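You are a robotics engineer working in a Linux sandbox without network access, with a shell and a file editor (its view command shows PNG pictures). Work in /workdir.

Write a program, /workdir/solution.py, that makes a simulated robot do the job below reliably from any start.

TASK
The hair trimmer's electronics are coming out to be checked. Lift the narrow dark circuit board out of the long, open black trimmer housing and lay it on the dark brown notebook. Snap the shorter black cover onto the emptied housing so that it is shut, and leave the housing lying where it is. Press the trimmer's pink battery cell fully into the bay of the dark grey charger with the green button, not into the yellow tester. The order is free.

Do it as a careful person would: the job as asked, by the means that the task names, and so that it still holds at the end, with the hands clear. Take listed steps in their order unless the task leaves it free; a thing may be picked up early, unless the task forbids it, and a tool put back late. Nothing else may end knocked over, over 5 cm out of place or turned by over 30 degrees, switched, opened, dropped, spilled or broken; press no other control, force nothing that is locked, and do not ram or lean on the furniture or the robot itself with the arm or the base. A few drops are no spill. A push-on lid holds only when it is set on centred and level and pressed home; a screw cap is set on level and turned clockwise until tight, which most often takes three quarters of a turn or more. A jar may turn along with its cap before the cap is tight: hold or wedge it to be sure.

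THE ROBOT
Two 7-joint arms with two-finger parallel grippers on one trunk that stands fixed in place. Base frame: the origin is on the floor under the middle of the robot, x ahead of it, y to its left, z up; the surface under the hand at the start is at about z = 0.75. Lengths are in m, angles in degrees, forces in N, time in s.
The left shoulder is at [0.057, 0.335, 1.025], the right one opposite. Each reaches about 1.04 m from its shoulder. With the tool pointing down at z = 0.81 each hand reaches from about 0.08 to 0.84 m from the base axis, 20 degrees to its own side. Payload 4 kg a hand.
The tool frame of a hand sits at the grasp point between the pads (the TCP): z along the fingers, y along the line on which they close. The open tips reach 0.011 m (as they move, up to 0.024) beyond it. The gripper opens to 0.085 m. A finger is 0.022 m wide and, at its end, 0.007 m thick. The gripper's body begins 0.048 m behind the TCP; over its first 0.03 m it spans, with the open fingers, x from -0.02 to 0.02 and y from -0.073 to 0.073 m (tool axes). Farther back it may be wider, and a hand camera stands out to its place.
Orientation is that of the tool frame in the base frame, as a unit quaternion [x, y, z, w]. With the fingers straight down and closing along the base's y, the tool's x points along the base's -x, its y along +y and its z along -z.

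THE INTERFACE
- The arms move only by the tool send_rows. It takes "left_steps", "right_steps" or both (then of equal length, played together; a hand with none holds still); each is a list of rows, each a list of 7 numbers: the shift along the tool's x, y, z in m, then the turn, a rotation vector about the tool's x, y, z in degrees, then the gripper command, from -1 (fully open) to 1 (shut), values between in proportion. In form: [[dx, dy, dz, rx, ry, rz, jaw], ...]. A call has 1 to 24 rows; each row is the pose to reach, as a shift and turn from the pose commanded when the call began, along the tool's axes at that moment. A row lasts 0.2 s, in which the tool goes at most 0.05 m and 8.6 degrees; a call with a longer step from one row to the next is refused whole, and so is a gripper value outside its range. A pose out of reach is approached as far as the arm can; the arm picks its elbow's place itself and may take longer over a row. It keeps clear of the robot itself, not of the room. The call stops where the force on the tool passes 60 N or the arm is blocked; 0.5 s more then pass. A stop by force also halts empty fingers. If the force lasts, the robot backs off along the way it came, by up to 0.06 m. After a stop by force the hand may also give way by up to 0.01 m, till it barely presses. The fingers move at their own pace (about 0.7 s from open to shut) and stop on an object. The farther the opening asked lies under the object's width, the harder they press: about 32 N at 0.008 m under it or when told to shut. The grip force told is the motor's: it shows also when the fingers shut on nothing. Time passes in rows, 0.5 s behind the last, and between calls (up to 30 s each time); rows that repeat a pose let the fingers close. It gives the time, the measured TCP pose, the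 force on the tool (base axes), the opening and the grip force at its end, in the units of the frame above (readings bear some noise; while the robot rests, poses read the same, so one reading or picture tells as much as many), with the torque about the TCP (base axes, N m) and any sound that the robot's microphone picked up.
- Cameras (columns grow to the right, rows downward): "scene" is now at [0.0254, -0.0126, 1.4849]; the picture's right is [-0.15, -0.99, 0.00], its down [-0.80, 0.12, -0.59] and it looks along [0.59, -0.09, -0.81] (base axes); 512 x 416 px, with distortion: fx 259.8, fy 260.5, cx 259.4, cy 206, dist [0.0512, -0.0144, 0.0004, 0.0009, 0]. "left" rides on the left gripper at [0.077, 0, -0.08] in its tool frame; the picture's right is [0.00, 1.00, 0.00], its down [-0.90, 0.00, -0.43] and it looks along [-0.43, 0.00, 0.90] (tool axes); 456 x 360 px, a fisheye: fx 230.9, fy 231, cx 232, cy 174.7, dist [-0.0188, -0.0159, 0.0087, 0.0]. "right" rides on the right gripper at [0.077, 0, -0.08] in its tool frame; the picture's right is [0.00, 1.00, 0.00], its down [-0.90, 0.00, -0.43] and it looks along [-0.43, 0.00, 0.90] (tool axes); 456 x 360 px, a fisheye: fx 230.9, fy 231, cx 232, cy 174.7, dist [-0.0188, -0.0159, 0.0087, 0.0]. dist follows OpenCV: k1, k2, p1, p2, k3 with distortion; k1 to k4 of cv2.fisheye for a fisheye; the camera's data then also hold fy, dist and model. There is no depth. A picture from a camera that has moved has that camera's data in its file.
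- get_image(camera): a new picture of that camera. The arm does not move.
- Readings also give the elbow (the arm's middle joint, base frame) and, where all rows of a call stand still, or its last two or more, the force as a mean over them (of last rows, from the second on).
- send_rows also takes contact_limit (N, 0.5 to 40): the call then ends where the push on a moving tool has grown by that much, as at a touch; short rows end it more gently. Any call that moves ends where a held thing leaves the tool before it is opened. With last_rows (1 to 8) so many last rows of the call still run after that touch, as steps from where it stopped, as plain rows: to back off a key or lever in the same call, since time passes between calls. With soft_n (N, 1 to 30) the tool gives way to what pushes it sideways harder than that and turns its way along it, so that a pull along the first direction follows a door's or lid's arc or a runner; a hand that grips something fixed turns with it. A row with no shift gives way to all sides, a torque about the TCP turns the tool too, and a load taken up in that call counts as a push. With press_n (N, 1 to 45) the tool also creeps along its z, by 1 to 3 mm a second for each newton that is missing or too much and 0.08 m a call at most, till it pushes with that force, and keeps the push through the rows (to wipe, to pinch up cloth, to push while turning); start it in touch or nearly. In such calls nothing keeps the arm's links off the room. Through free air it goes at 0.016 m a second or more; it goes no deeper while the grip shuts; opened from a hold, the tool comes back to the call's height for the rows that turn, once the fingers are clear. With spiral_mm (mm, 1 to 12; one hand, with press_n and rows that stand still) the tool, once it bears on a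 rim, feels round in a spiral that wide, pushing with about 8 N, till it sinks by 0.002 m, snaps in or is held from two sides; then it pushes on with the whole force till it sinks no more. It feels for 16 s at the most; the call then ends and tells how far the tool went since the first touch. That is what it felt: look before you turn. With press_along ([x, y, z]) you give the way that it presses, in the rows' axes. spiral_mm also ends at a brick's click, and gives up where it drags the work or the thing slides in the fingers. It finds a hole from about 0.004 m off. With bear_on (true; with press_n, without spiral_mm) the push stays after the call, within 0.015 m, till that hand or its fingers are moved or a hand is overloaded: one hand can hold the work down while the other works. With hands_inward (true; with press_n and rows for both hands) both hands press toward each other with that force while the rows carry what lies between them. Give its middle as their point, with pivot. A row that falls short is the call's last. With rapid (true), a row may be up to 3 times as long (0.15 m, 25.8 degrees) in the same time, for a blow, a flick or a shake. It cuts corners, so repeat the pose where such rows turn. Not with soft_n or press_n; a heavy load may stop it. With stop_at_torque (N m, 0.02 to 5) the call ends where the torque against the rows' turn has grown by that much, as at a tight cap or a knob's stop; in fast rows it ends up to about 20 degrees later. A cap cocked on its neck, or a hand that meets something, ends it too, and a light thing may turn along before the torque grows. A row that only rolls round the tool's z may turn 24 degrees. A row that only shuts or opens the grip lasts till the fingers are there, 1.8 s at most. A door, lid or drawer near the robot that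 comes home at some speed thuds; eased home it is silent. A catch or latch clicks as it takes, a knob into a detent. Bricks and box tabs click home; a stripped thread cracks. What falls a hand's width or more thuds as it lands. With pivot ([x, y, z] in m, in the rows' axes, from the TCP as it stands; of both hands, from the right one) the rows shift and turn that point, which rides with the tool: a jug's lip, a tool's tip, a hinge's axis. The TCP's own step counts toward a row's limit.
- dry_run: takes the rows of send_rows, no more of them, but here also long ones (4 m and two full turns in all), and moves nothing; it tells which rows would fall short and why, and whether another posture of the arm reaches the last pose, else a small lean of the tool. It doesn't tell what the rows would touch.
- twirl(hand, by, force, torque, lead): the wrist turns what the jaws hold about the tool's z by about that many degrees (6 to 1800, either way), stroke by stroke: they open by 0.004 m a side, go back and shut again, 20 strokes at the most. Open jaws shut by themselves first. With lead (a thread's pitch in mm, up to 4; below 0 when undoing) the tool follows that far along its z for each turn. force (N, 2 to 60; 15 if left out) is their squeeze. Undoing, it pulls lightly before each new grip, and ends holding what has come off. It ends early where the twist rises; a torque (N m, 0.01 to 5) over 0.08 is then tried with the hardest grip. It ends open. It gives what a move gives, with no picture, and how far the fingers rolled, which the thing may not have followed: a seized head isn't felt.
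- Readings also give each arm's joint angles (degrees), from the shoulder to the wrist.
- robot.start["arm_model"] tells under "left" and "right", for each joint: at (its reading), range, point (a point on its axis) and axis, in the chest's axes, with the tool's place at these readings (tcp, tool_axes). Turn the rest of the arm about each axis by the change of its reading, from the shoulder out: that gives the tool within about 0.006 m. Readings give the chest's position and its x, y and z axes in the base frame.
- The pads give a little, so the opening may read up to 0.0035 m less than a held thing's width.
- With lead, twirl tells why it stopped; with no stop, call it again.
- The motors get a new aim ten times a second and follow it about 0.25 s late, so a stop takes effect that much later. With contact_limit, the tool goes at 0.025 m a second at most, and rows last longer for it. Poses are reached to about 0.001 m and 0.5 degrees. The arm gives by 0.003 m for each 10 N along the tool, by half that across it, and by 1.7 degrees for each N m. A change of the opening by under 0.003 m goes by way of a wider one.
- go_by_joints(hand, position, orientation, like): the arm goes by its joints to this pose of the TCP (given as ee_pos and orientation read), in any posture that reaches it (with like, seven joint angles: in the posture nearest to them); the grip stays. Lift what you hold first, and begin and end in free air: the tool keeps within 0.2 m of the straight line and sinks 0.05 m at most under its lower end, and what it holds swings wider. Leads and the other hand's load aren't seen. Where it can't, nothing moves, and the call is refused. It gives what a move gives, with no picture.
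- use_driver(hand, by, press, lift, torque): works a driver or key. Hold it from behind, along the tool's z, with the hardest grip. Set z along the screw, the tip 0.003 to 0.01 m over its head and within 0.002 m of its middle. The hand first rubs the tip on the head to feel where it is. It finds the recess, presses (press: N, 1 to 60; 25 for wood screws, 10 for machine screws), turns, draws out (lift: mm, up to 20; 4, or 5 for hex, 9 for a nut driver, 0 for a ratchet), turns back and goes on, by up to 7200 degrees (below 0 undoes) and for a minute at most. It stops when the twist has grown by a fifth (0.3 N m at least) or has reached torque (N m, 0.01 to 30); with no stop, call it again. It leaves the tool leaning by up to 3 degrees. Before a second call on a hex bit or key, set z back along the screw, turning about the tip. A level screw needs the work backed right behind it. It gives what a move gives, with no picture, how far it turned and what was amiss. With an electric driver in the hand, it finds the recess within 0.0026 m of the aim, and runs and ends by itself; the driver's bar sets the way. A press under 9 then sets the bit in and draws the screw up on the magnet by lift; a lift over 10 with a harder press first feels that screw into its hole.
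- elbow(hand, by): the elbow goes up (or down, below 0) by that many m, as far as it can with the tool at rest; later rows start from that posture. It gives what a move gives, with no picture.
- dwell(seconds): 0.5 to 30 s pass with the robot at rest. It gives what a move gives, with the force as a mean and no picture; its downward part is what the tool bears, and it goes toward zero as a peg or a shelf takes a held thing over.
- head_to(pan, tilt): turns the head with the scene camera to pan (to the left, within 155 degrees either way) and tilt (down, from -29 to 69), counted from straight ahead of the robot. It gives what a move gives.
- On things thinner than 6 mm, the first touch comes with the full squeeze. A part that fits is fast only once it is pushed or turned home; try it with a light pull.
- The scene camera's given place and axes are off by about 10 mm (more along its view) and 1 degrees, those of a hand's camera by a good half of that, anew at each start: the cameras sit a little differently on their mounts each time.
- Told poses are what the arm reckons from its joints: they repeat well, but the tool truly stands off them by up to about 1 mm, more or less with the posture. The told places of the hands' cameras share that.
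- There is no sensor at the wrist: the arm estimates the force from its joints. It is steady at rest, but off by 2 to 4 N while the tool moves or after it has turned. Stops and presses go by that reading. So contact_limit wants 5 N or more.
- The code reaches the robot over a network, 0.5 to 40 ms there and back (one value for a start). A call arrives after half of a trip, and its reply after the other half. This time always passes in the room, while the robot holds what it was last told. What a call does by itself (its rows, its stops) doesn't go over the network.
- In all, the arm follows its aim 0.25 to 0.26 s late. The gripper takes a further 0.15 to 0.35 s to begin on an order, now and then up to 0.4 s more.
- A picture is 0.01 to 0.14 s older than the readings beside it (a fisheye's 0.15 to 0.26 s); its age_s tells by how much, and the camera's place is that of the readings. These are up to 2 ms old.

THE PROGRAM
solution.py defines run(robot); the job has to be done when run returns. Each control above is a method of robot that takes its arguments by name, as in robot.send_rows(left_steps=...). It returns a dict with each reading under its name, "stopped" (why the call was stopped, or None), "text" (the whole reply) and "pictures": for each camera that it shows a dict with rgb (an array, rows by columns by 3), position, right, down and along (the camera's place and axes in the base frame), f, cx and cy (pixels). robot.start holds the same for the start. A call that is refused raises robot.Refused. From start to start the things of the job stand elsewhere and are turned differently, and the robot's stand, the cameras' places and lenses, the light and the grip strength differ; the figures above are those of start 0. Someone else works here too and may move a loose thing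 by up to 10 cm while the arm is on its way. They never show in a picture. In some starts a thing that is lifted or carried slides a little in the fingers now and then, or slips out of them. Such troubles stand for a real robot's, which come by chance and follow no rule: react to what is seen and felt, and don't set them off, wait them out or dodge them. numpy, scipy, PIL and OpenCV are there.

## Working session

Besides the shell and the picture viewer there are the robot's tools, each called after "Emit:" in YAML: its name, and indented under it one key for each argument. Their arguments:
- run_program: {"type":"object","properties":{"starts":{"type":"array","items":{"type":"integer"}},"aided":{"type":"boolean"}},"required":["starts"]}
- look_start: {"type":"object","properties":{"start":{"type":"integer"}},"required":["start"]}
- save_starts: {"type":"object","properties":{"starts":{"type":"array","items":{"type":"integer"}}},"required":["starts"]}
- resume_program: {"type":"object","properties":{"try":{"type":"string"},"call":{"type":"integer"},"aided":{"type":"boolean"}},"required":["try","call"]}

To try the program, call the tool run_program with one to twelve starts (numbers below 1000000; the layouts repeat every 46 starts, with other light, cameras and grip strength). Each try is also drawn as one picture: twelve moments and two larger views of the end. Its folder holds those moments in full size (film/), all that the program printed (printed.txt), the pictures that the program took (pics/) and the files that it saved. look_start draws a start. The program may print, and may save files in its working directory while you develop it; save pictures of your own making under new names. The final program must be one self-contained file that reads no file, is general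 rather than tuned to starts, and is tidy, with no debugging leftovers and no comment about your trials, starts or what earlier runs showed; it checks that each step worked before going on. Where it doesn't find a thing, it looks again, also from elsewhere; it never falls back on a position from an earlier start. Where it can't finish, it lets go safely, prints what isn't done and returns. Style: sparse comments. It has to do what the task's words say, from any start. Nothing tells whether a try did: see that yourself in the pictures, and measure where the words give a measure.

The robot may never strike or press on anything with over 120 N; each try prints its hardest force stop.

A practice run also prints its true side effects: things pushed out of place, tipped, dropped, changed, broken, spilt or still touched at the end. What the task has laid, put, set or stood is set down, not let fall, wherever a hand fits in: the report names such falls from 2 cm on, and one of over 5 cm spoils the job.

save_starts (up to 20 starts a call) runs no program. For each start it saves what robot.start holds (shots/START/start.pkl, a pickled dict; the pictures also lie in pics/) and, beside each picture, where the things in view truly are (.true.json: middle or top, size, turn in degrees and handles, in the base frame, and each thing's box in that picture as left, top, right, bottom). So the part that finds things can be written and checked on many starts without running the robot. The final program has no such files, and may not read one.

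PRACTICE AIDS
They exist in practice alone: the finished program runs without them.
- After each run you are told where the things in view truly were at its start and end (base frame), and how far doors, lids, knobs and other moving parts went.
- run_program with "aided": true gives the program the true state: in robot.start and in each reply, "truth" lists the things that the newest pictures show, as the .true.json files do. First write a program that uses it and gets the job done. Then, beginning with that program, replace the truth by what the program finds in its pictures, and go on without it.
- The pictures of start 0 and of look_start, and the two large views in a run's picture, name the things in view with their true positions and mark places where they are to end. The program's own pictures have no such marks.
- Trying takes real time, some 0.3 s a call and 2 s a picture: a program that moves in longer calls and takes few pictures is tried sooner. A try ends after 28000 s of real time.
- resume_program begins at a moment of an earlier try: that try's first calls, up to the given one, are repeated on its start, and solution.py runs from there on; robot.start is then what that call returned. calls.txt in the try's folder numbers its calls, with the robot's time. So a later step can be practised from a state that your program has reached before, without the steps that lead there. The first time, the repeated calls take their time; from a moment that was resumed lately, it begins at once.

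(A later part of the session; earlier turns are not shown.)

```bash
cd /workdir; cat src/a_geom.py src/b_vision.py src/c_fit.py
```

```text
"""Board onto the notebook, cover onto the housing, cell into the charger."""
import contextlib
import itertools

import cv2
import numpy as np
from scipy.spatial.transform import Rotation

MM = 0.001
TABLE = 0.75
X, Y, Z = np.eye(3)


class Trouble(Exception):
    """A step did not work out; it may be tried again."""


class OutOfReach(Trouble):
    """The arm does not get to a pose."""


class Blocked(OutOfReach):
    """The hand has met something on its way."""


# ---------------------------------------------------------------- geometry

def turn(vector):
    return Rotation.from_rotvec(vector).as_matrix()


def about(axis, degrees):
    return turn(np.radians(degrees) * axis)


def turn_of(matrix):
    return Rotation.from_matrix(matrix).as_rotvec()


def unit(v):
    return v / (np.linalg.norm(v, axis=-1, keepdims=True) + 1e-12)


def wrap(degrees):
    return (degrees + 180) % 360 - 180


class Pose:
    def __init__(self, p, R=np.eye(3)):
        self.p, self.R = np.array(p, float), np.array(R, float)

    def __matmul__(self, other):
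        return Pose(self(other.p), self.R @ other.R)

    def __call__(self, points):
        return np.asarray(points) @ self.R.T + self.p

    def inverse(self):
        return Pose(-self.p @ self.R, self.R.T)

    def shifted(self, by):
        return Pose(self.p + by, self.R)

    def gap(self, other):
        """Distance (m) and angle (degrees) to another pose."""
        return np.linalg.norm(self.p - other.p), np.degrees(np.linalg.norm(turn_of(self.R.T @ other.R)))

    @property
    def yaw(self):
        R = self.R
        if R[2, 2] < 0:
            R = R * [-1, 1, -1]
        return np.degrees(np.arctan2(R[1, 0] - R[0, 1], R[0, 0] + R[1, 1]))

    @property
    def tilt(self):
        return np.degrees(np.arccos(min(1, abs(self.R[2, 2]))))


def local(x=0, y=0, z=0, yaw=0, pitch=0, roll=0):
    """A pose given in mm and degrees."""
    return Pose(np.array([x, y, z]) * MM, about(Z, yaw) @ about(Y, pitch) @ about(X, roll))


FINGERS_DOWN = Pose([0, 0, 0], np.diag([-1, 1, -1]))


def tip_reach(width):
    """How far the finger tips stand beyond the TCP at this opening."""
    sine = 0.643 - (0.085 - width) / 0.114
    return 0.011 + 0.057 * (np.sqrt(1 - sine ** 2) - 0.766)


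# ---------------------------------------------------------------- pictures

class Mount:
    """How a hand camera really sits, against what the robot tells."""

    def __init__(self):
        self.offset = Pose([0, 0, 0])
        self.known = False


def layers_of(rgb):
    red, green, blue = rgb.transpose(2, 0, 1)
    grey = 0.3 * red + 0.5 * green + 0.2 * blue
    return {"dark": -grey, "light": grey, "pink": np.maximum((red + blue) / 2 - green, -15),
            "green": green - (red + blue) / 2, "warm": red - blue}


def details(grey, fine, coarse):
    """What stands out between two scales (pixels), alike in light and shade."""
    grey = np.log(np.float32(grey) + 0.1)
    return cv2.GaussianBlur(grey, (0, 0), fine) - cv2.GaussianBlur(grey, (0, 0), coarse)


class View:
    def __init__(self, picture, mount, tool, opening):
        self.rgb = picture["rgb"].astype(np.float32)
        self.layers = layers_of(self.rgb)
        self.mount, self.tool, self.opening = mount, tool, opening
        u, _, vt = np.linalg.svd(np.array([picture["right"], picture["down"], picture["along"]], float).T)
        self.told = Pose(picture["position"], u @ vt)
        self.focal = np.array([picture["f"], picture.get("fy", picture["f"])])
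        self.centre = np.array([picture["cx"], picture["cy"]])
        self.lens = np.append(np.asarray(picture["dist"])[3::-1], 1)
        self.clear = self.clear_of_fingers()
        self.brightness = np.percentile(self.layers["light"][self.clear > 0], 75) + 1

    @property
    def camera(self):
        return self.told @ self.mount.offset

    def pixels(self, seen):
        radius = np.hypot(seen[..., 0], seen[..., 1]) + 1e-12
        angle = np.arctan2(radius, seen[..., 2])
        scale = angle * np.polyval(self.lens, np.minimum(angle, 1.3) ** 2) / radius
        return seen[..., :2] * scale[..., None] * self.focal + self.centre

    def project(self, points):
        return self.pixels(self.camera.inverse()(points))

    def clear_of_fingers(self):
        mask = np.zeros(self.rgb.shape[:2], np.uint8)
        cv2.circle(mask, tuple(int(c) for c in self.centre), int(self.focal[0]), 1, -1)
        mask[:3] = mask[-25:] = mask[:, :3] = mask[:, -3:] = 0
        inner, tip = self.opening / 2 / MM, tip_reach(self.opening) / MM
        pad = [(11.5, inner, tip), (11.5, inner + 8, tip), (7.5, inner + 15, tip - 8),
               (11.5, inner, tip - 38), (7.5, inner + 15, tip - 38)]
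        links = [(20, inner + 3, tip - 40), (20, inner + 16, tip - 38), (14, inner + 34, tip - 46),
                 (20, 10, -58), (14, 65, -58)]
        for part in (pad, links):
            for side in (1, -1):
                corners = np.array([(s * x, side * y, z) for x, y, z in part for s in (1, -1)]) * MM
                outline = cv2.convexHull(self.project(self.tool(corners)).astype(np.int32))
                cv2.fillConvexPoly(mask, outline, 0)
        size = 5 if self.mount.known else 31
        return cv2.erode(mask, np.ones((size, size), np.uint8)).astype(np.float32)

    def hide(self, corners):
        outline = cv2.convexHull(self.project(corners).astype(np.int32))
        cv2.fillConvexPoly(self.clear, outline, 0)
        cv2.polylines(self.clear, [outline], True, 0, 7)

    def sample(self, image, pixels):
        pixels = pixels.astype(np.float32)
        return cv2.remap(image, pixels[..., 0], pixels[..., 1], cv2.INTER_LINEAR)

    def patch(self, pose, xs, ys):
        """Colours, and whether they are in sight, on a grid (mm) in the xy plane of pose."""
        grid = np.stack([*np.meshgrid(xs, ys), np.zeros((len(ys), len(xs)))], -1) * MM
        pixels = self.project(pose(grid))
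        return self.sample(self.rgb, pixels), self.sample(self.clear, pixels) > 0.99


# ---------------------------------------------------------------- outlines of the things (mm)

class Edge:
    """Points of an outline, with the thing to their left; layer is what is high on the thing's side."""

    def __init__(self, points, layer="dark", shown=None, outward=None):
        points = np.asarray(points, float)
        self.points, self.layer, self.shown = points * MM, layer, shown
        self.along = unit(np.gradient(points, axis=0))
        self.outward = np.cross(self.along, Z) if outward is None else np.broadcast_to(outward, points.shape)

    def visible(self, eye):
        # A wall's upper edge stands against the ground when seen from behind, its lower edge from the front.
        facing = np.sum(unit(eye - self.points) * self.outward, axis=1)
        return {None: facing < 2, "upper": facing < 0.03, "lower": facing > 0.12}[self.shown]


def line(start, end, step=2.0, **options):
    count = max(3, int(np.linalg.norm(np.subtract(end, start)) / step) + 1)
    return Edge(np.linspace(start, end, count), **options)


def circle(x, y, z, radius, count=20, gap=0.3, **options):
    a = np.linspace(gap, 2 * np.pi - gap, count)
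    return Edge(np.c_[x + radius * np.cos(a), y + radius * np.sin(a), np.full(count, z)], **options)


def rectangle(x0, x1, y0, y1, z, corner=1.0, **options):
    points = np.array([(x0, y0, z), (x1, y0, z), (x1, y1, z), (x0, y1, z)], float)
    return [line(a + corner * unit(b - a), b - corner * unit(b - a), **options)
            for a, b in zip(points, np.roll(points, -1, axis=0))]


def flank(x0, x1, half_width, z, **options):
    """One of a thing's long sides: the right one if x0 < x1."""
    x = np.linspace(x0, x1, int(abs(x1 - x0) / 2.5))
    return Edge(np.c_[x, np.sign(x0 - x1) * np.polyval(half_width, x), np.full(len(x), z)], **options)


def red_wire(start, end):
    aside = 1.05 * np.cross(unit(np.subtract(end, start)), Z)
    return [line(start + aside, end + aside, 1.5, layer="pink"), line(end - aside, start - aside, 1.5, layer="pink")]


def cell_outline(eye):
    facing, edges = np.arctan2(eye[2], eye[1]), []
    for side in (1, -1):
        a = facing + side * np.arccos(min(1, 7 * MM / np.hypot(eye[1], eye[2])))
        out = np.array([0, np.cos(a), np.sin(a)])
        edges.append(line(6.8 * out - 19 * X, 6.8 * out + 19 * X, layer="pink", outward=out))
        # The sleeve ends at the outline, or at the metal where the end face is in sight.
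        a, radius = facing + np.linspace(-1, 1, 10), 5.4 if side * eye[0] > 22 * MM else 6.6
        edges.append(Edge(np.c_[np.full(10, side * 21.15), radius * np.cos(a), radius * np.sin(a)], "pink",
                          outward=side * X))
    return edges


HOUSING_WIDTH, COVER_WIDTH = (-4e-5, -0.0255, 16.13), (2.4e-5, -0.0193, 15.5)
HOUSING_OUTLINE = [flank(-63, -19, HOUSING_WIDTH, 14, shown="upper"), flank(24, 63, HOUSING_WIDTH, 14, shown="upper"),
                   flank(63, -63, HOUSING_WIDTH, 14, shown="upper"),
                   line((66, -12, 14), (66, 12, 14), shown="upper"),
                   line((-66, 11, 6.2), (-66, -11, 6.2), shown="upper"),
                   *rectangle(-66, 66, -13.8, 13.8, 0.5, 4, shown="lower")]
COVER_MARKS = [circle(-28.65, 1.43, 12.5, 4.83, gap=0.9, layer="light"),
               *rectangle(-23, 4, -2.3, 3.3, 12, layer="light")[:3]]
COVER_OUTLINE = [flank(-42, 41, COVER_WIDTH, 7.85, shown="upper"), flank(41, -42, COVER_WIDTH, 7.85, shown="upper"),
                 line((44, -10, 10.7), (44, 10, 10.7), shown="upper"), COVER_MARKS[0]]
COVER_REST = [line((-43.6, 11, 11.2), (-43.6, -11, 11.2), shown="upper"),
              *rectangle(-43.4, 43.4, -14.3, 14.3, -1.3, 4, shown="lower")]
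CHARGER_BACK = rectangle(-51.45, 51.45, -37.44, 37.44, -2.07, 9, shown="upper")
CHARGER_OUTLINE = [*rectangle(-9.86, 33.89, -21, -3.3, 0), circle(-30.05, -12.2, 1.47, 6, layer="green"), *CHARGER_BACK]
NOTEBOOK_OUTLINE = [*rectangle(-52.5, 52.5, -74, 74, 11, 4, shown="upper"),
                    *rectangle(-52.5, 52.5, -74, 74, 0, 4, shown="lower")]
BOARD_OUTLINE = [*rectangle(-9.4, 9.9, -12.4, -7.7, 3.8, layer="light"),
                 *rectangle(26, 33.2, -11.6, -4.4, 4, layer="light"),
                 circle(-29.7, -4.6, 1.3, 1.6, 6, layer="warm"), circle(-29.7, -9.8, 1.3, 1.6, 6, layer="warm"),
                 *red_wire((-37, -3.15, 4), (-32, -4.4, 3)), *red_wire((27, 1.4, 9.2), (32, 0.2, 9.2)),
                 *red_wire((35.5, 3, 13.1), (38.8, 8, 13.1))]
BOARD_BACK = rectangle(-35.4, 35.4, -11.6, 11.6, 0)


# ---------------------------------------------------------------- fitting outlines to pictures

def trace(view, pose, model, reach):
    """Looks for each edge of the model within reach (pixels) of where the pose puts it."""
    eye = pose.inverse()(view.camera.p)
    steps = np.arange(-reach - 3, reach + 6.01, 0.5)
    found = [np.zeros((0, 10))]
    for number, edge in enumerate(model(eye) if callable(model) else model):
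        at = view.project(pose(edge.points))
        keep = edge.visible(eye) & (view.sample(view.clear, at[None])[0] > 0.99)
        if not keep.any():
            continue
        points, at = edge.points[keep], at[keep]
        along = unit(view.project(pose(points + 1e-4 * edge.along[keep])) - at)
        normal = along[:, ::-1] * [1, -1]
        outward = view.project(pose(points + 1e-4 * edge.outward[keep])) - at
        normal *= np.sign(np.sum(normal * outward, axis=1))[:, None]
        probes = at[:, None] + steps[:, None] * normal[:, None]
        profile = sum(view.sample(view.layers[edge.layer], probes + s * along[:, None]) for s in (-1, 0, 1)) / 3
        profile = cv2.GaussianBlur(profile, (7, 1), 1.0)
        fall = np.roll(profile, 1, 1) - np.roll(profile, -1, 1)
        peak = (fall >= np.roll(fall, 1, 1)) & (fall > np.roll(fall, -1, 1)) & (np.abs(steps) <= reach)
        score = fall * peak * np.exp(-0.5 * (steps / reach) ** 2)
        if edge.layer == "dark":
            score /= 20 - profile
        rows, best = np.arange(len(points)), np.clip(score.argmax(axis=1), 5, len(steps) - 12)
        a, b, c = (fall[rows, best + k] for k in (-1, 0, 1))
        offset = steps[best] + np.clip(0.25 * (a - c) / np.minimum(a - 2 * b + c, -1e-6), -0.5, 0.5)
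        sharp = (b > 3) & (score.max(axis=1) > 0)
        # Edges on the ground blur into the shadow.
        weight = sharp * np.clip((b - 2) / 6, 0, 1) * (0.1 if edge.shown == "lower" else 1)
        leeway = sharp * (2.0 if edge.shown == "lower" else 0.9)
        if edge.layer == "dark":
            # A gleaming rim makes a double step, whose darker half lies inside the true outline.
            inner, near, far = (profile[rows, best + k] for k in (-5, 5, 11))
            weight *= 0.15 + 0.85 * np.exp(-((near - far) / (0.25 * np.abs(inner - near) + 3)) ** 2)
        found.append(np.c_[points, at + offset[:, None] * normal, normal, weight, leeway, np.full(len(b), number)])
    return np.vstack(found)


class Fit:
    """Pose of a thing from one or more views.

    spread: how far the pose may leave the guess, in mm and degrees along and about the axes of frame.
    """

    def __init__(self, views, model, guess, spread, frame=None, reaches=(8, 5, 3, 2)):
        self.views, self.model, self.guess = views, model, guess
        self.frame = np.eye(3) if frame is None else frame
        self.spread = np.r_[np.array(spread[:3]) * MM, np.radians(spread[3:])] + 1e-7
        self.pose, self.swell = guess, 0.0
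        self.shifts = np.zeros((len(views), 3))
        self.refine(reaches)

    def refine(self, reaches, calibrate=False):
        for reach in reaches:
            self.traces = [trace(view, self.pose.shifted(shift), self.model, reach)
                           for view, shift in zip(self.views, self.shifts)]
            self.solve([max(0.35, reach * k) for k in (0.5, 0.3, 0.2, 0.15)], calibrate)

    def solve(self, scales, calibrate=False):
        # Unknowns: the pose, the camera's mount, a swelling of all outlines, and a small shift of each view.
        count, mount = len(self.views), self.views[0].mount
        loose = np.r_[[0.008] * 3, [0.02] * 3] if calibrate else np.full(6, 1e-8)
        spread = np.r_[self.spread, loose, 0.15, np.full(3 * count, 0.5 * MM if count > 1 else 1e-8)]
        for scale in scales:
            now = np.r_[(self.pose.p - self.guess.p) @ self.frame, turn_of(self.pose.R @ self.guess.R.T) @ self.frame,
                        mount.offset.p * calibrate, turn_of(mount.offset.R) * calibrate, self.swell,
                        self.shifts.ravel()]
            normal, gradient = np.eye(len(now)), now / spread
            self.misses = []
            for i, (view, found) in enumerate(zip(self.views, self.traces)):
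                camera, arms = view.camera, found[:, :3] @ self.pose.R.T
                seen = camera.inverse()(arms + self.pose.p + self.shifts[i])
                at = view.pixels(seen)
                miss = np.sum((at - found[:, 3:5]) * found[:, 5:7], axis=1) + self.swell
                slope = np.stack([np.sum((view.pixels(seen + 1e-6 * axis) - at) * found[:, 5:7], axis=1) * 1e6
                                  for axis in np.eye(3)], axis=1)
                push = slope @ camera.R.T
                rows = np.zeros((len(found), len(now)))
                rows[:, :13] = np.c_[push @ self.frame, np.cross(arms, push) @ self.frame, -slope @ mount.offset.R.T,
                                     np.cross(slope, seen) @ mount.offset.R.T, np.ones(len(found))]
                rows[:, 13 + 3 * i:16 + 3 * i] = push
                rows *= spread
                weight = found[:, 7] / (1 + (miss / scale) ** 2) ** 2 / scale ** 2
                normal += rows.T @ (rows * weight[:, None])
                gradient = gradient + rows.T @ (weight * miss)
                self.misses.append(miss)
            step = -np.linalg.solve(normal, gradient) * spread
            self.pose = Pose(self.pose.p + self.frame @ step[:3], turn(self.frame @ step[3:6]) @ self.pose.R)
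            if calibrate:
                mount.offset = Pose(mount.offset.p + step[6:9], turn(step[9:12]) @ mount.offset.R)
            self.swell += step[12]
            self.shifts += step[13:].reshape(-1, 3)

    @property
    def matches(self):
        """For each view, how much of the edges in sight was found in its place."""
        shares = []
        for found, miss in zip(self.traces, self.misses):
            edge = found[:, 9].astype(int)
            weight = np.bincount(edge)[edge] ** -0.5
            shares.append(np.sum(weight * (np.abs(miss) < found[:, 8])) / max(weight.sum(), 9))
        return np.array(shares)

    @property
    def match(self):
        return self.matches.mean()
```

```bash
cd /workdir; cat src/d_things.py src/e_hand.py
```

```text
class Thing:
    """What a thing looks like and where it was last seen.

    rest: its pose on the table; box: half length, half width, bottom and top (mm); slack: how much higher (mm),
    more rolled and more pitched (degrees) it may lie; sight: how far above and before it the camera goes (m);
    grain: mm a pixel in the search; carry: how high (mm) above the table it is carried; play: how far it may shift
    and turn in the fingers, in the tool's axes.
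    """

    def __init__(self, name, outline, colour, rest, box, slack, sight, grain=2.0, carry=0, play=None,
                 held_outline=None):
        self.name, self.outline, self.held_outline = name, outline, held_outline or outline
        self.rest, self.box, self.slack, self.sight = rest, box, slack, sight
        self.colour, self.grain, self.carry, self.play = colour, grain, carry, play
        self.corners = np.array([(a * box[0], b * box[1], z) for a in (1, -1) for b in (1, -1) for z in box[2:]]) * MM
        self.pose, self.views, self.astray = None, [], False

    def fit(self, views, guess, reaches=(8, 5, 3, 2), slack=None):
        slack = slack or self.slack
        if not views[0].mount.known:
            slack, reaches = (15, *slack[1:]), reaches and (11, *reaches)
        return Fit(views, self.outline, guess, [15, 15, *slack, 12], about(Z, guess.yaw), reaches)

    def raised_fits(self, views, guess, eye, heights, reaches=(8, 5, 3, 2)):
        """One view leaves open whether a thing lies on another: tries poses higher up on the line of sight."""
        ray = eye - guess.p
        return [self.fit(views, guess.shifted(ray * height * MM / ray[2]), reaches, (6, 12, 12)) for height in heights]

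    def settle(self, views, reaches=(8, 5, 3, 2)):
        """Takes the pose that agrees with all these views."""
        fit = self.fit(views, self.pose, reaches)
        if self.carry and fit.matches.min() < (0.9 if self.astray else 0.7) and len(self.views) == 1 < len(views):
            raised = self.raised_fits(views, self.pose, self.views[0].camera.p, range(-12, 37, 6), reaches)
            fit = max([fit, *raised], key=lambda other: other.match + 0.08 * (other is fit))
        if fit.matches.min() < 0.45:
            raise Trouble(f"the {self.name} does not look the same from all sides")
        self.pose, self.views = fit.pose, views

    def still_there(self, view, within=0.002):
        """Whether the thing is about where it was; a small shift that shows plainly is followed."""
        fit = self.fit([view], self.pose, slack=(0.5, 0.15, 0.15))
        shift, angle = fit.pose.gap(self.pose)
        moved = max(shift, angle * MM)
        if fit.match < 0.5 or moved > (max(within, 0.006) if fit.match > 0.8 else within):
            return False
        if moved < min(within, 0.002):
            self.settle(self.views[-5:] + [view], (3, 2))
        else:
            self.pose, self.views = fit.pose, [view]
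        return True

    def candidates(self, view, edges=None, count=4):
        """Poses at which the slopes of a view from above agree best with the outline."""
        edges = edges or self.outline
        edges = edges(Z) if callable(edges) else [edge for edge in edges if edge.shown != "lower"]
        height = TABLE + self.rest.p[2] + 0.75 * np.mean([edge.points[:, 2].mean() for edge in edges])
        eye, axis = view.camera.p, unit(view.camera.R[:, 2] - Z)
        plane, steps = Pose(eye + axis * (height - eye[2]) / axis[2]), np.arange(-170, 171) * self.grain
        rgb, clear = view.patch(plane, steps, steps)
        clear, layers, slopes = cv2.erode(clear.astype(np.float32), np.ones((3, 3))), layers_of(rgb), {}
        for name in {edge.layer for edge in edges}:
            slope = np.array(np.gradient(cv2.GaussianBlur(layers[name], (0, 0), 1.5))[::-1])
            slopes[name] = slope * clear / (np.hypot(*slope) + 4)
        half = int(np.linalg.norm(self.corners, axis=1).max() / MM / self.grain) + 3
        yaws, scores = range(0, 360, 9), []
        for yaw in yaws:
            kernels = {name: np.zeros((2, 2 * half + 1, 2 * half + 1), np.float32) for name in slopes}
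            R = about(Z, yaw) @ self.rest.R
            for edge in edges:
                column, row, _ = np.round(edge.points @ R.T / MM / self.grain).astype(int).T + half
                for kernel, inward in zip(kernels[edge.layer], -R @ edge.outward.T):
                    np.add.at(kernel, (row, column), inward / np.sqrt(len(row)))
            scores.append(sum(cv2.filter2D(slope, -1, kernel, borderType=cv2.BORDER_CONSTANT)
                              for name in slopes for slope, kernel in zip(slopes[name], kernels[name])))
        best, which, poses = np.max(scores, axis=0), np.argmax(scores, axis=0), []
        for _ in range(count):
            row, column = np.unravel_index(best.argmax(), best.shape)
            cv2.circle(best, (int(column), int(row)), half // 2, -1, -1)
            spot = Pose([*plane(np.array([steps[column], steps[row], 0]) * MM)[:2], TABLE])
            poses += [spot @ local(yaw=yaws[which[row, column]] + flip) @ self.rest for flip in (0, 180)]
        return poses

    def likeness(self, fit):
        """The fit's match, lowered where the colours are wrong or the thing is not in plain sight on the bench."""
        view, grid = fit.views[0], np.linspace(-1, 1, 11)
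        middle, (length, width) = fit.pose @ local(z=np.mean(self.box[2:])), self.box[:2]
        seen = view.patch(middle, grid * length, grid * width)[1]
        inside = view.patch(middle, 0.7 * grid * length, 0.6 * grid * width)[0].reshape(-1, 3) / view.brightness
        around, in_sight = view.patch(middle, grid * (length + 70), grid * (width + 70))
        lowest = -0.012 if view.mount.known else -0.035
        if seen.mean() < 0.7 or not lowest < fit.pose.p[2] - TABLE - self.rest.p[2] < 0.045:
            return 0.0
        bare = np.percentile(np.append(around[in_sight].mean(axis=1), 0), 75) / view.brightness
        return fit.match * np.clip(self.colour(inside), 0, 1) * np.clip(bare / 0.7, 0, 1)

    def sightings(self, view):
        """Likeness and pose of what may be this thing in a view, the best first."""
        found = []
        for guess in filter(None, self.candidates(view) + [self.pose]):
            fit = self.fit([view], guess)
            found.append((self.likeness(fit), fit.pose))
            for fit in self.raised_fits([view], guess, view.camera.p, (4, 14, 24) if self.astray else ()):
                found.append((0.95 * self.likeness(fit), Pose(fit.pose.p, about(Z, fit.pose.yaw) @ self.rest.R)))
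        return sorted(found, key=lambda pair: -pair[0])


class Cover(Thing):
    """Black on the black housing, the cover is told by its button and its lettering."""

    def candidates(self, view):
        return super().candidates(view, COVER_OUTLINE + COVER_MARKS) + super().candidates(view, count=2)

    def likeness(self, fit):
        view, xs, ys = fit.views[0], np.arange(-38, 24), np.arange(-7, 9)
        x, y = np.meshgrid(xs, ys)
        marks = (np.hypot(x + 28.65, y - 1.43) < 4.83) | ((abs(x + 10) < 14) & (abs(y - 0.5) < 2.5))
        seen = view.patch(fit.pose @ local(z=12), xs, ys)[0].mean(axis=2) / view.brightness
        a, b = details(marks, 1, 6).ravel(), details(seen, 1, 6).ravel()
        return super().likeness(fit) * max(0, unit(a - a.mean()) @ unit(b - b.mean())) / 0.75


def dark(colours):
    return (0.9 - np.percentile(colours.mean(axis=1), 20)) / 0.3


def plain(colours):
    grey = colours.mean(axis=1)
    return min((0.5 - np.median(grey)) / 0.15, (0.07 - grey.std()) / 0.03)


def brown(colours):
    red, green, _ = np.median(colours, axis=0)
    return min(dark(colours), (red / (green + 0.01) - 0.9) / 0.2)


def pink(colours):
    red, green, blue = np.median(colours, axis=0)
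    return min((red / (green + 0.01) - 1) / 0.3, (blue - green) / (abs(red - green) + 0.01) / 0.42)


# ---------------------------------------------------------------- the arms

class Hand:
    OPEN = 0.085
    CLEAR = TABLE + 0.125
    CAMERA = np.array([0.077, 0, -0.08])
    POSTURE = [0, 10, 0, 100, 0, 70, 130]

    def __init__(self, robot, name):
        self.robot, self.name = robot, name
        self.side = 1 if name == "left" else -1
        self.shoulder = np.array([0.057, 0.335 * self.side])
        self.mount, self.opening, self.heard = Mount(), self.OPEN, ""
        self.load = self.grip = self.held_width = self.source = None
        self.read(robot.start)
        self.aim = self.pose

    def read(self, reply):
        name = self.name
        self.pose = Pose(reply[name + "_ee_pos"], Rotation.from_quat(reply[name + "_orientation"]).as_matrix())
        self.force, self.width = np.array(reply[name + "_force"]), reply[name + "_grip_width"]
        self.joints, self.stopped = np.array(reply[name + "_joint angles"]), reply.get("stopped")
        self.heard += "".join(row for row in reply["text"].splitlines() if "heard" in row)

    def bearing(self, point):
        return np.degrees(np.arctan2(point[1] - self.shoulder[1], point[0] - self.shoulder[0]))

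    def roll(self, pose):
        """About where the wrist's last joint stands at this pose; it ends at 175 degrees either way."""
        return wrap(160 - self.side * (pose.yaw - self.bearing(pose.p)))

    def yaw_for(self, point, roll):
        return self.bearing(point) + self.side * (160 - roll)

    def distance(self, point):
        return np.linalg.norm(point[:2] - self.shoulder)

    def reaches(self, point):
        return self.distance(point) < 0.76 and point[0] > 0.08

    def send(self, path, touching=False, **options):
        steps = [self.aim.inverse() @ pose for pose in path]
        jaw = float(np.clip(1 - 2 * self.opening / self.OPEN, -1, 1))
        rows = [[*step.p.tolist(), *np.degrees(turn_of(step.R)).tolist(), jaw] for step in steps]
        self.read(self.robot.send_rows(**{self.name + "_steps": rows}, **options))
        self.aim = path[-1]
        shift, angle = self.aim.gap(self.pose)
        if self.stopped or not touching:
            # In free air the readings tell where the arm really aims.
            share = 1.0 if self.stopped or shift > 0.002 or angle > 1 else 0.35
            error = self.aim.inverse() @ self.pose
            self.aim = self.aim @ Pose(share * error.p, turn(share * turn_of(error.R)))
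        if self.load and (self.width < self.held_width - 0.0032 or "left the tool" in (self.stopped or "")):
            thing, self.load = self.load, None
            held, thing.astray = self.pose @ self.grip, True
            thing.pose = Pose([*held.p[:2], TABLE], about(Z, held.yaw)) @ thing.rest
            raise Trouble(f"the {thing.name} slipped out of the fingers")

    def move(self, goal, step=0.035, touching=False, **options):
        """Goes in a straight line, turning the way round that the wrist allows."""
        start = self.aim
        swing = wrap(self.bearing(goal.p) - self.bearing(start.p))
        spin = wrap(goal.yaw - start.yaw)
        if abs(spin) > 25:
            wanted = swing - self.side * (self.roll(goal) - self.joints[6])
            spin += 360 * round((wanted - spin) / 360)
        lean = turn_of((about(Z, spin) @ start.R).T @ goal.R)
        count = int(max(start.gap(goal)[0] / step, (abs(spin) + np.degrees(np.linalg.norm(lean))) / 7)) + 1
        path = [Pose(start.p + t * (goal.p - start.p), about(Z, t * spin) @ start.R @ turn(t * lean))
                for t in np.arange(1, count + 1) / count] + [goal]
        for first in range(0, count, 20):
            last = first + 20 >= count
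            self.send(path[first:] if last else path[first:first + 20], touching or not last, **options)
            if self.stopped:
                return False
        return True

    def go(self, goal, step=0.035, **options):
        for _ in range(3):
            if not self.move(goal, step, **options) and "force" in self.stopped:
                self.move(self.pose @ local(z=-12))
                raise Blocked(f"the {self.name} hand met something")
            shift, angle = self.pose.gap(goal)
            if shift < 0.002 and angle < 1.2:
                return
        raise OutOfReach(f"the {self.name} hand does not get there")

    def travel(self, goal):
        """Up, across and down; what is held stays low."""
        here, level, step = self.aim, self.CLEAR, 0.035
        if self.load:
            hanging = -(Pose([0, 0, 0], goal.R) @ self.grip)(self.load.corners)[:, 2].min()
            level, step = TABLE + self.load.carry * MM + hanging, 0.02
        distance = np.linalg.norm((goal.p - here.p)[:2])
        if distance > 0.1 and self.distance(goal.p) < 0.64:
            level = max(level, here.p[2], goal.p[2])
        if distance > 0.015 or here.gap(goal)[1] > 10:
            if here.p[2] < level - 0.002:
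                self.move(Pose([*here.p[:2], level], here.R), step)
            if goal.p[2] < level - 0.002:
                self.go(Pose([*goal.p[:2], level], goal.R), step)
        if self.load or goal.p[2] > min(self.CLEAR, self.aim.p[2]) - 0.005:
            self.go(goal, step)
        else:
            self.go(goal, step, contact_limit=10)

    def set_opening(self, opening, touching=False):
        self.opening = opening
        self.send([self.aim] * 3, touching)

    def press(self, goal, force, start=5, early=3):
        """Pushes along the fingers in short steps; tells how far (mm) the tool stays short of the goal."""
        free = self.force
        self.move(goal @ local(z=-start), 0.004, touching=True)
        for depth in np.arange(1.5 - start, 0.55 * force + 12, 1.5):
            self.move(goal @ local(z=depth), touching=True)
            push, short = (free - self.force) @ goal.R[:, 2], -goal.inverse()(self.pose.p)[2] / MM
            if push > (8 if short > early else 18 if "snap" in self.heard else force) or short < -8:
                break
        self.move(self.aim @ local(z=min(0, 1 - depth - short)), 0.004, touching=True)
        return short

    def withdraw(self, by=30):
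        self.go(self.pose @ local(z=-by), 0.01)

    def release(self, opening):
        thing, self.load = self.load, None
        thing.pose, thing.views = self.pose @ self.grip, []
        self.set_opening(opening, touching=True)
        self.withdraw()

    def lay_down(self, goal):
        """Lowers what is held until it touches, and lets go."""
        for limit in (6, 8):
            if not self.move(goal.shifted(-0.025 * Z), 0.003, contact_limit=limit):
                if self.pose.p[2] - goal.p[2] < 0.006:
                    break
        self.release(self.held_width + 0.012)

    def put_back(self):
        """Lays what is held where it was taken from or, failing that, right below."""
        if not self.load:
            return
        place = self.source
        try:
            self.travel(place.shifted(0.017 * Z))
        except OutOfReach:
            place = Pose([*self.aim.p[:2], place.p[2]], self.aim.R)
        self.lay_down(place)

    def look(self, point, yaw, height, before=0.0, pitch=0.0):
        """A view with the camera at a height above a point, and so far before it; far out, the tool leans."""
        yaw = self.yaw_for(point, np.clip(self.roll(Pose(point, about(Z, yaw))), -150, 150))
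        R = about(Z, yaw) @ FINGERS_DOWN.R @ about(Y, pitch)
        offset = height * Z - before * about(Z, yaw)[:, 0] - R @ self.CAMERA
        lean = turn(about(Z, self.bearing(point))[:, 1] * min(0, 0.68 - self.distance(point + offset)) / 0.4)
        if not self.load and self.pose.p[2] > TABLE + 0.06:
            self.opening = self.OPEN
        with contextlib.suppress(Blocked):
            self.travel(Pose(point, lean) @ Pose(offset, R))
        if not self.load and self.width < self.OPEN - 0.003:
            self.set_opening(self.OPEN)
        return self.view()

    def view(self):
        self.send([self.aim], touching=True)
        view = View(self.robot.get_image(camera=self.name)["pictures"][self.name], self.mount, self.pose, self.width)
        if self.load:
            if self.load.play:
                self.measure_grip(view)
            view.hide((self.pose @ self.grip)(self.load.corners))
        return view

    def measure_grip(self, view):
        """Follows a thing that has slid or turned between the pads."""
        def fit(slide, reaches):
            guess = self.pose @ local(x=slide) @ self.grip
            return Fit([view], self.load.held_outline, guess, self.load.play, self.pose.R, reaches)

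        best = fit(0, (3, 2, 2))
        if best.match < 0.8:
            others = [fit(slide, (6, 4, 3, 2)) for slide in range(-20, 21, 4)]
            best = max([best, *others], key=lambda other: other.match + 0.05 * (other is best))
        if best.match > 0.5:
            self.grip = self.pose.inverse() @ best.pose

    def park(self):
        point = np.array([0.36, 0.38 * self.side, TABLE + 0.3])
        self.travel(Pose(point, about(Z, self.yaw_for(point, 125)) @ FINGERS_DOWN.R))

    def unwind(self):
        """Leaves a mirrored posture, in which a joint would run out on the way across the bench."""
        if np.abs(self.joints - self.POSTURE)[:6].max() < 110:
            return
        self.park()
        try:
            self.read(self.robot.go_by_joints(hand=self.name, position=self.pose.p.tolist(), like=self.POSTURE,
                                              orientation=Rotation.from_matrix(self.pose.R).as_quat().tolist()))
        except self.robot.Refused:
            return
        self.aim = self.pose
```

```bash
cd /workdir; cat src/f_job.py
```

```text
# ---------------------------------------------------------------- the job

BOARD_BED = local(24.5, 0, 2)
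COVER_SEAT = local(22, 0, 13.3)
BAY = local(0, 16.8, 7)
BAY_FROM_BEHIND = local(0, -16.8, -31)


def holds(tips, width, turns, aside=0.0):
    """Poses of the tool in a thing's frame, with the finger tips at this height (mm)."""
    return [local(0, aside, tips + tip_reach(width) / MM, yaw) @ FINGERS_DOWN for yaw in turns]


def misfit(thing, seat):
    """How far (mm) a thing's corners are off a seat, across and in height."""
    error = ((seat.inverse() @ thing.pose)(thing.corners) - thing.corners) / MM
    return np.abs(error[:, :2]).max(), np.abs(error[:, 2]).max()


class Job:
    def __init__(self, robot):
        self.robot, self.left, self.right = robot, Hand(robot, "left"), Hand(robot, "right")
        self.housing = Thing("housing", HOUSING_OUTLINE, dark, local(), box=(66, 18, 0, 14), slack=(3, 0.1, 0.1),
                             sight=(0.18, 0.025))
        self.notebook = Thing("notebook", NOTEBOOK_OUTLINE, brown, local(), box=(53, 74, 0, 11), slack=(3, 0.1, 0.1),
                              sight=(0.22, 0.04), grain=3.0)
        self.charger = Thing("charger", CHARGER_OUTLINE, dark, local(z=25), box=(52, 38, -24, 13), slack=(4, 4, 4),
                             sight=(0.18, 0.035))
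        self.overturned = Thing("overturned charger", CHARGER_BACK, plain, local(z=33), box=(52, 38, -38, 0),
                                slack=(4, 15, 2), sight=(0.18, 0.035), carry=19, play=(4, 0.3, 4, 0.1, 2, 0.3))
        self.board = Thing("board", BOARD_OUTLINE, dark, local(z=2), box=(44, 13, 0, 16), slack=(6, 0.1, 3),
                           sight=(0.16, 0.015), grain=1.0, carry=19, play=(4, 1, 2, 0.5, 5, 1))
        self.tipped = Thing("tipped board", BOARD_BACK, plain, local(z=9, roll=45), box=(36, 12, -2, 0),
                            slack=(6, 15, 3), sight=(0.15, 0.06), grain=1.5, carry=25)
        self.cover = Cover("cover", COVER_OUTLINE + COVER_REST, dark, local(z=4.5, pitch=5), box=(45, 16.5, -3, 12),
                           slack=(6, 0.1, 3), sight=(0.16, 0.04), carry=22, play=(6, 0.5, 2, 0.1, 3, 1),
                           held_outline=COVER_OUTLINE)
        self.cell = Thing("cell", cell_outline, pink, local(z=7), box=(22, 7, -7, 7), slack=(4, 0.1, 0.5),
                          sight=(0.14, 0.095), grain=1.8, carry=42, play=(6, 0.3, 0.7, 0.1, 0.7, 0.2))
        self.lying, self.surveys, self.choices = self.board, [], itertools.cycle(range(4))

    # ------------------------------------------------------------ looking

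    def sightings(self, hand, thing, view):
        def weight(pose):
            if thing is self.tipped:
                return 0.92 * (25 < pose.tilt < 80 and unit(pose.inverse()(view.camera.p))[2] > 0.35)
            return 1.18 if thing is self.board else 1.0

        found = [(likeness * weight(pose), pose) for likeness, pose in thing.sightings(view) if hand.reaches(pose.p)]
        return sorted(found, key=lambda pair: -pair[0]) or [(0.0, view.tool)]

    def confirm(self, hand, thing, guess, least=0.75):
        """Looks closely at where a thing is thought to be."""
        if guess is None or not hand.reaches(guess.p):
            return False
        point, roll = guess.p, 125
        for _ in range(3):
            spot = np.array([*point[:2], TABLE + thing.rest.p[2]])
            try:
                view = hand.look(spot, hand.yaw_for(spot, roll), thing.sight[0] + 0.03, 0.04)
            except OutOfReach:
                break
            likeness, pose = self.sightings(hand, thing, view)[0]
            centred = np.linalg.norm((pose.p - point)[:2]) < 0.03
            if likeness > least and centred:
                thing.pose, thing.views = pose, [view]
                return True
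            if likeness < 0.55 or pose.gap(guess)[0] > 0.15:
                break
            point, roll = pose.p, roll - 65 * centred
        return False

    def wide_views(self, hand, near):
        spots = [(x, y * hand.side) for x, y in ((0.38, 0.16), (0.55, 0.3), (0.38, -0.06), (0.33, 0.38), (0.54, 0.08))]
        if near is None:
            yield from self.surveys[::-1]
        elif hand.reaches(near.p):
            spots.insert(0, near.p[:2])
        for spot in spots:
            point = np.array([*spot, TABLE])
            try:
                self.surveys.append(hand.look(point, hand.yaw_for(point, 125), 0.37, 0.06))
            except OutOfReach:
                continue
            yield self.surveys[-1]

    def search(self, hand, thing, near):
        """Looks over the bench from high up, and closely at what may be the thing."""
        sightings, refuted = [], []

        def check(least):
            for likeness, pose in sorted(sightings, key=lambda pair: -pair[0]):
                if likeness > least and len(refuted) < 4 and all(pose.gap(other)[0] > 0.03 for other in refuted):
                    if self.confirm(hand, thing, pose):
                        return True
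                    refuted.append(pose)
            return False

        for view in self.wide_views(hand, near):
            sightings += self.sightings(hand, thing, view)
            if check(0.85):
                return True
        sightings = [(likeness, pose) for likeness, pose in sightings if not near or pose.gap(near)[0] < 0.2]
        return check(0.65) or self.confirm(hand, thing, near, 0.58)

    def find(self, hand, *looks):
        """Finds a thing; of several ways it may look, the first is the one it was last seen in."""
        near = looks[0].pose
        for seek in (self.confirm, self.search):
            for thing in sorted(looks, key=lambda look: look is self.tipped):
                if seek(hand, thing, near):
                    return thing
        raise Trouble(f"the {looks[0].name} is not to be seen")

    def examine(self, hand, thing, yaw):
        """Measures a thing from two opposite sides, ending at this yaw."""
        thing.settle([hand.look(thing.pose.p, yaw + back, *thing.sight) for back in (180, 0)], (12, 8, 5, 3, 2))

    def calibrate(self, hand):
        """Finds how the hand's camera sits, from views all round the housing."""
        housing = self.housing
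        self.find(hand, housing)
        fits = []
        for roll, height, before, pitch in ((125, 0.165, 0.03, 0), (55, 0.175, -0.01, 22), (-35, 0.165, 0.03, 0),
                                            (-35, 0.25, -0.04, 22), (-100, 0.17, 0.0, 12), (20, 0.16, 0.04, -5)):
            point = np.array([*housing.pose.p[:2], TABLE])
            view = hand.look(point, hand.yaw_for(point, roll), height, before, pitch)
            near = [pose for _, pose in housing.sightings(view) if abs(wrap(pose.yaw - housing.pose.yaw)) < 10]
            fits.append(max((housing.fit([view], pose) for pose in near[:1] + [housing.pose]), key=lambda f: f.match))
        views = [fit.views[0] for fit in fits]
        joint = Fit(views, housing.outline, Pose(point, housing.pose.R), [15, 15, 3, 0.1, 0.1, 12], reaches=())
        joint.traces = [fit.traces[0] for fit in fits]
        joint.solve((30, 15, 8, 4, 2, 1, 0.5), calibrate=True)
        joint.refine((4, 2, 2), calibrate=True)
        if np.sort(joint.matches)[1] < 0.55 or np.abs(joint.shifts).max() > 0.0015:
            hand.mount.offset = Pose([0, 0, 0])
            raise Trouble("the housing does not look the same from all sides")
        hand.mount.known = True
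        housing.pose, housing.views = joint.pose, views

    # ------------------------------------------------------------ handling

    def prepare(self, hand):
        (self.right if hand is self.left else self.left).park()
        hand.unwind()
        if not hand.mount.known:
            self.calibrate(hand)
        return hand

    def pick(self, hand, thing, hold, widths, opening):
        hand.opening, thing.astray = opening, True
        hand.travel(thing.pose @ hold @ local(z=-32))
        if not thing.still_there(hand.view()):
            raise Trouble(f"the {thing.name} has been moved")
        goal = thing.pose @ hold
        hand.go(goal @ local(z=-18), 0.01, contact_limit=10)
        if not hand.move(goal, 0.004, contact_limit=8) and hand.pose.gap(goal)[0] > 0.0025:
            hand.withdraw()
            raise Trouble(f"the fingers met something at the {thing.name}")
        hand.set_opening(0.0, touching=True)
        if not widths[0] < hand.width / MM < widths[1]:
            hand.set_opening(opening, touching=True)
            hand.withdraw()
            raise Trouble(f"the fingers missed the {thing.name}")
        hand.load, hand.grip, hand.held_width, hand.source = thing, hand.pose.inverse() @ thing.pose, hand.width, goal
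        hand.grip.p[1], thing.astray = hold.inverse().p[1], False
        hand.go(goal.shifted(0.017 * Z), 0.005)

    def bring(self, hand, target, seat, gaps, within):
        """Brings the held thing over its seat on the target; tells the tool's pose with the thing seated."""
        def goal():
            return target.pose @ seat @ hand.grip.inverse()

        stage = 0
        for _ in range(9):
            hand.travel(goal().shifted(gaps[stage] * target.pose.R[:, 2]))
            if not target.still_there(hand.view(), within):
                self.find(hand, target)
                self.examine(hand, target, goal().yaw)
                stage = 0
                continue
            shift, angle = hand.pose.gap(goal().shifted(gaps[stage] * target.pose.R[:, 2]))
            if stage == len(gaps) - 1 and shift < within and angle < 1000 * within:
                return goal()
            stage = min(stage + 1, len(gaps) - 1)
        raise Trouble(f"the {hand.load.name} cannot be lined up with the {target.name}")

    def easiest(self, hand, options, *places):
        return min(options, key=lambda hold: max(abs(hand.roll(place @ hold)) for place in places))

    def push_home(self, hand, top, yaw, force):
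        """Presses with the shut fingers on a point of a thing."""
        goal = top @ local(z=tip_reach(0) / MM, yaw=yaw) @ FINGERS_DOWN
        hand.opening = 0.0
        hand.travel(goal @ local(z=-20))
        hand.set_opening(0.0)
        hand.press(goal, force, start=8, early=8)
        hand.withdraw()

    # ------------------------------------------------------------ the cell

    def plus_end(self):
        """1 or -1: the end of the cell that shows a nub and a ring, where the other is plain."""
        unevenness = {}
        for view in self.cell.views:
            end = np.sign(self.cell.pose.inverse()(view.camera.p)[0])
            face = view.patch(self.cell.pose @ local(end * 21.4, pitch=90), np.linspace(-1.5, 2.5, 9),
                              np.linspace(-3, 3, 13))[0]
            unevenness[end] = details(face[..., 1] / view.brightness, 1.2, 3).std()
        return max(unevenness, key=unevenness.get)

    def cell_misfit(self):
        return min(misfit(self.cell, self.charger.pose @ BAY @ local(yaw=yaw)) for yaw in (0, 180))

    def clutter(self, hold, opening):
        """How much of the bench under the open fingers is taken up by something dark."""
        goal, out = self.cell.pose @ hold, opening / 2 / MM + np.arange(16)
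        ground = Pose([*goal.p[:2], TABLE], about(Z, goal.yaw))
        greys = [view.patch(ground, np.arange(-12, 13), np.r_[out, -out])[0].mean(axis=2) / view.brightness
                 for view in self.cell.views]
        return np.mean(np.max(greys, axis=0) < 0.45)

    def free_cell(self, hand):
        """Takes a hemmed-in cell wherever there is room for the fingers, and lays it on the open bench."""
        cell = self.cell
        options = [(holds(-3.8, 0.044, (-90, 90), aside), (40, 47), 0.053) for aside in (0, 6, -6)]
        options += [([local(x) @ hold for hold in holds(-3.8, 0.014, (0, 180))], (11, 17), 0.021)
                    for x in (12, -12, 22, -22)]
        options.sort(key=lambda option: self.clutter(option[0][0], option[2]))
        turns, widths, opening = options[next(self.choices)]
        self.pick(hand, cell, self.easiest(hand, turns, cell.pose), widths, opening)
        hand.source = Pose([*(self.charger.pose.p - 0.14 * X)[:2], hand.source.p[2]], hand.source.R)
        hand.put_back()

    def take_cell(self, hand, place):
        cell = self.cell
        if cell.astray and cell.pose.p[2] < TABLE + 0.02 and self.clutter(FINGERS_DOWN, 0.023) > 0.06:
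            self.free_cell(hand)
            self.find(hand, cell)
            self.examine(hand, cell, cell.pose.yaw)
        if self.plus_end() < 0:
            cell.pose = cell.pose @ local(yaw=180)
        hold = self.easiest(hand, holds(-3.8, 0.014, (0, 180)), cell.pose, place)
        self.pick(hand, cell, hold, (11, 17), 0.023)

    def insert_cell(self, hand):
        charger = self.charger
        self.take_cell(hand, charger.pose @ BAY)
        for _ in range(3):
            goal = self.bring(hand, charger, BAY, [0.024, 0.016], 0.0015)
            if hand.press(goal, 17, start=12, early=99) < 4.5:
                break
            hand.withdraw(20)
        else:
            raise Trouble("the cell does not go into the bay")
        hand.release(0.022)
        charger.settle([hand.view()])

    def press_charger_onto_cell(self, hand):
        """The cord flips an overturned charger back if it is righted, so it is swung about the cord's end instead."""
        cell, charger = self.cell, self.overturned
        if charger.pose.R[2, 1] > 0:
            charger.pose = charger.pose @ local(yaw=180)
        spot = Pose([*charger.pose.p[:2], TABLE], about(Z, charger.pose.yaw)) @ local(-69, -52, 7, yaw=-90)
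        self.take_cell(hand, spot)
        hand.travel((spot @ hand.grip.inverse()).shifted(0.012 * Z))
        hand.view()
        hand.lay_down(spot @ hand.grip.inverse())
        self.examine(hand, cell, hand.pose.yaw)
        seat = cell.pose @ BAY_FROM_BEHIND.inverse()
        hold = self.easiest(hand, holds(-15, 0.075, (0, 180)), charger.pose, seat)
        self.pick(hand, charger, hold, (71, 79), hand.OPEN)
        for _ in range(2):
            hand.travel((seat @ hand.grip.inverse()).shifted(0.017 * Z))
            hand.view()
        hand.press(seat @ hand.grip.inverse(), 17, start=13, early=99)
        hand.view()
        hand.put_back()
        self.find(hand, charger)
        self.examine(hand, charger, hand.yaw_for(charger.pose.p, 110))
        if charger.pose.R[2, 1] > 0:
            charger.pose = charger.pose @ local(yaw=180)
        for yaw in (90, 60):
            hand.look((charger.pose @ BAY_FROM_BEHIND).p, charger.pose.yaw + yaw, 0.06, 0.17, -35)

    def charge_cell(self):
        hand, cell = self.prepare(self.left), self.cell
        charger = self.find(hand, self.charger, self.overturned)
        self.examine(hand, charger, hand.yaw_for(charger.pose.p, 110))
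        self.find(hand, cell)
        self.examine(hand, cell, cell.pose.yaw)
        if charger is self.overturned:
            return self.press_charger_onto_cell(hand)
        if self.cell_misfit()[0] > 4:
            self.insert_cell(hand)
        yaw = 180 * (abs(wrap(hand.pose.yaw - charger.pose.yaw)) > 90)
        self.push_home(hand, charger.pose @ BAY @ local(z=7), yaw, 18)
        self.examine(hand, charger, charger.pose.yaw + yaw)
        cell.pose, cell.views = charger.pose @ BAY, []
        cell.settle(charger.views)
        across, height = self.cell_misfit()
        if across > 3 or height > 2.8:
            raise Trouble("the cell is not down in the bay")

    # ------------------------------------------------------------ the board

    def board_is_on_notebook(self, hand):
        self.find(hand, self.notebook)
        self.lying = self.find(hand, self.lying, self.tipped if self.lying is self.board else self.board)
        ends = (self.notebook.pose.inverse() @ self.lying.pose)(self.board.corners * [0.75, 1, 0]) / MM
        return self.lying is self.board and np.all(np.abs(ends[:, :2]) < self.notebook.box[:2])

    def take_flat_board(self, hand):
        """Takes the board by its two battery plates; tells how it is to be set down."""
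        board = self.board
        options = holds(9.2, 0.0482, (-90, 90), 1.0)
        hold = options[0] if abs(hand.roll(board.pose @ options[0])) < 150 else options[1]
        self.examine(hand, board, (board.pose @ hold).yaw)
        self.pick(hand, board, hold, (45, 51), 0.056)
        return local(yaw=hand.yaw_for(self.notebook.pose.p, 125) - hold.yaw)

    def take_tipped_board(self, hand):
        """Pinches the raised edge; set down leaning the other way, the board then sinks onto its back."""
        board = self.tipped
        self.examine(hand, board, board.pose.yaw)
        twist = max(0, 57 - board.pose.tilt)
        pinch = local(y=3, roll=twist - 90)
        hold = self.easiest(hand, [pinch @ hold for hold in holds(0, 0.0, (0, 180))], board.pose)
        self.pick(hand, board, hold, (-3, 9), 0.02)
        hand.grip = (local(roll=-twist) @ hold).inverse()
        return local(z=10.5, yaw=hand.bearing(self.notebook.pose.p) + 155, roll=122)

    def lay_board(self):
        hand, notebook = self.prepare(self.right), self.notebook
        self.board.pose = self.board.pose or self.housing.pose @ BOARD_BED
        if self.board_is_on_notebook(hand):
            return
        lie = self.take_flat_board(hand) if self.lying is self.board else self.take_tipped_board(hand)
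        hand.lay_down(self.bring(hand, notebook, local(z=11, yaw=-notebook.pose.yaw) @ lie, [0.009], 0.012))
        if not self.board_is_on_notebook(hand):
            raise Trouble("the board does not lie flat on the notebook")

    def housing_is_empty(self):
        return self.lying.pose is not None and self.lying.pose.gap(self.housing.pose @ BOARD_BED)[0] > 0.05

    # ------------------------------------------------------------ the cover

    def cover_sits(self, hand, yaw):
        self.examine(hand, self.cover, yaw)
        across, height = misfit(self.cover, self.housing.pose @ COVER_SEAT)
        return across < 8 and height < 5 if "snap" in hand.heard else across < 3.5 and height < 3.5

    def shut_housing(self):
        hand, cover, housing = self.prepare(self.left), self.cover, self.housing
        if cover.pose is None:
            self.find(hand, housing)
            self.examine(hand, housing, hand.yaw_for(housing.pose.p, 100))
        self.find(hand, cover)
        hold = self.easiest(hand, holds(1.3, 0.0324, (0, 180)), cover.pose, housing.pose)
        if self.cover_sits(hand, (cover.pose @ hold).yaw) and "snap" in hand.heard:
            return
        self.pick(hand, cover, hold, (29.5, 35.5), 0.043)
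        hand.heard = ""
        for _ in range(3):
            goal = self.bring(hand, housing, COVER_SEAT, [0.012], 0.0015)
            if hand.press(goal, 24) < 1.5 or "snap" in hand.heard:
                break
            hand.withdraw(12)
        else:
            raise Trouble("the cover does not go down on the housing")
        hand.release(0.043)
        sits = self.cover_sits(hand, goal.yaw)
        if sits and "snap" not in hand.heard:
            self.push_home(hand, cover.pose @ local(z=12), hold.yaw, 26)
            sits = self.cover_sits(hand, goal.yaw)
        if not (sits and "snap" in hand.heard):
            raise Trouble("the cover has not snapped on")

    # ------------------------------------------------------------ trying again

    def attempt(self, step, tries=6):
        for _ in range(tries):
            try:
                self.left.put_back()
                self.right.put_back()
                step()
                return True
            except (Trouble, self.robot.Refused) as trouble:
                print(f"Setback: {trouble}.")
        return False


def run(robot):
    job, undone = Job(robot), []
    if not job.attempt(job.charge_cell):
        undone.append("the cell is not in the charger")
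    if not job.attempt(job.lay_board):
        undone.append("the board is not on the notebook")
    if not (job.housing_is_empty() and job.attempt(job.shut_housing)):
        undone.append("the cover is not on the housing")
    job.attempt(job.left.park, 3)
    job.attempt(job.right.park, 3)
    print(f"Not done: {'; '.join(undone)}." if undone else "All three steps are done.")
```

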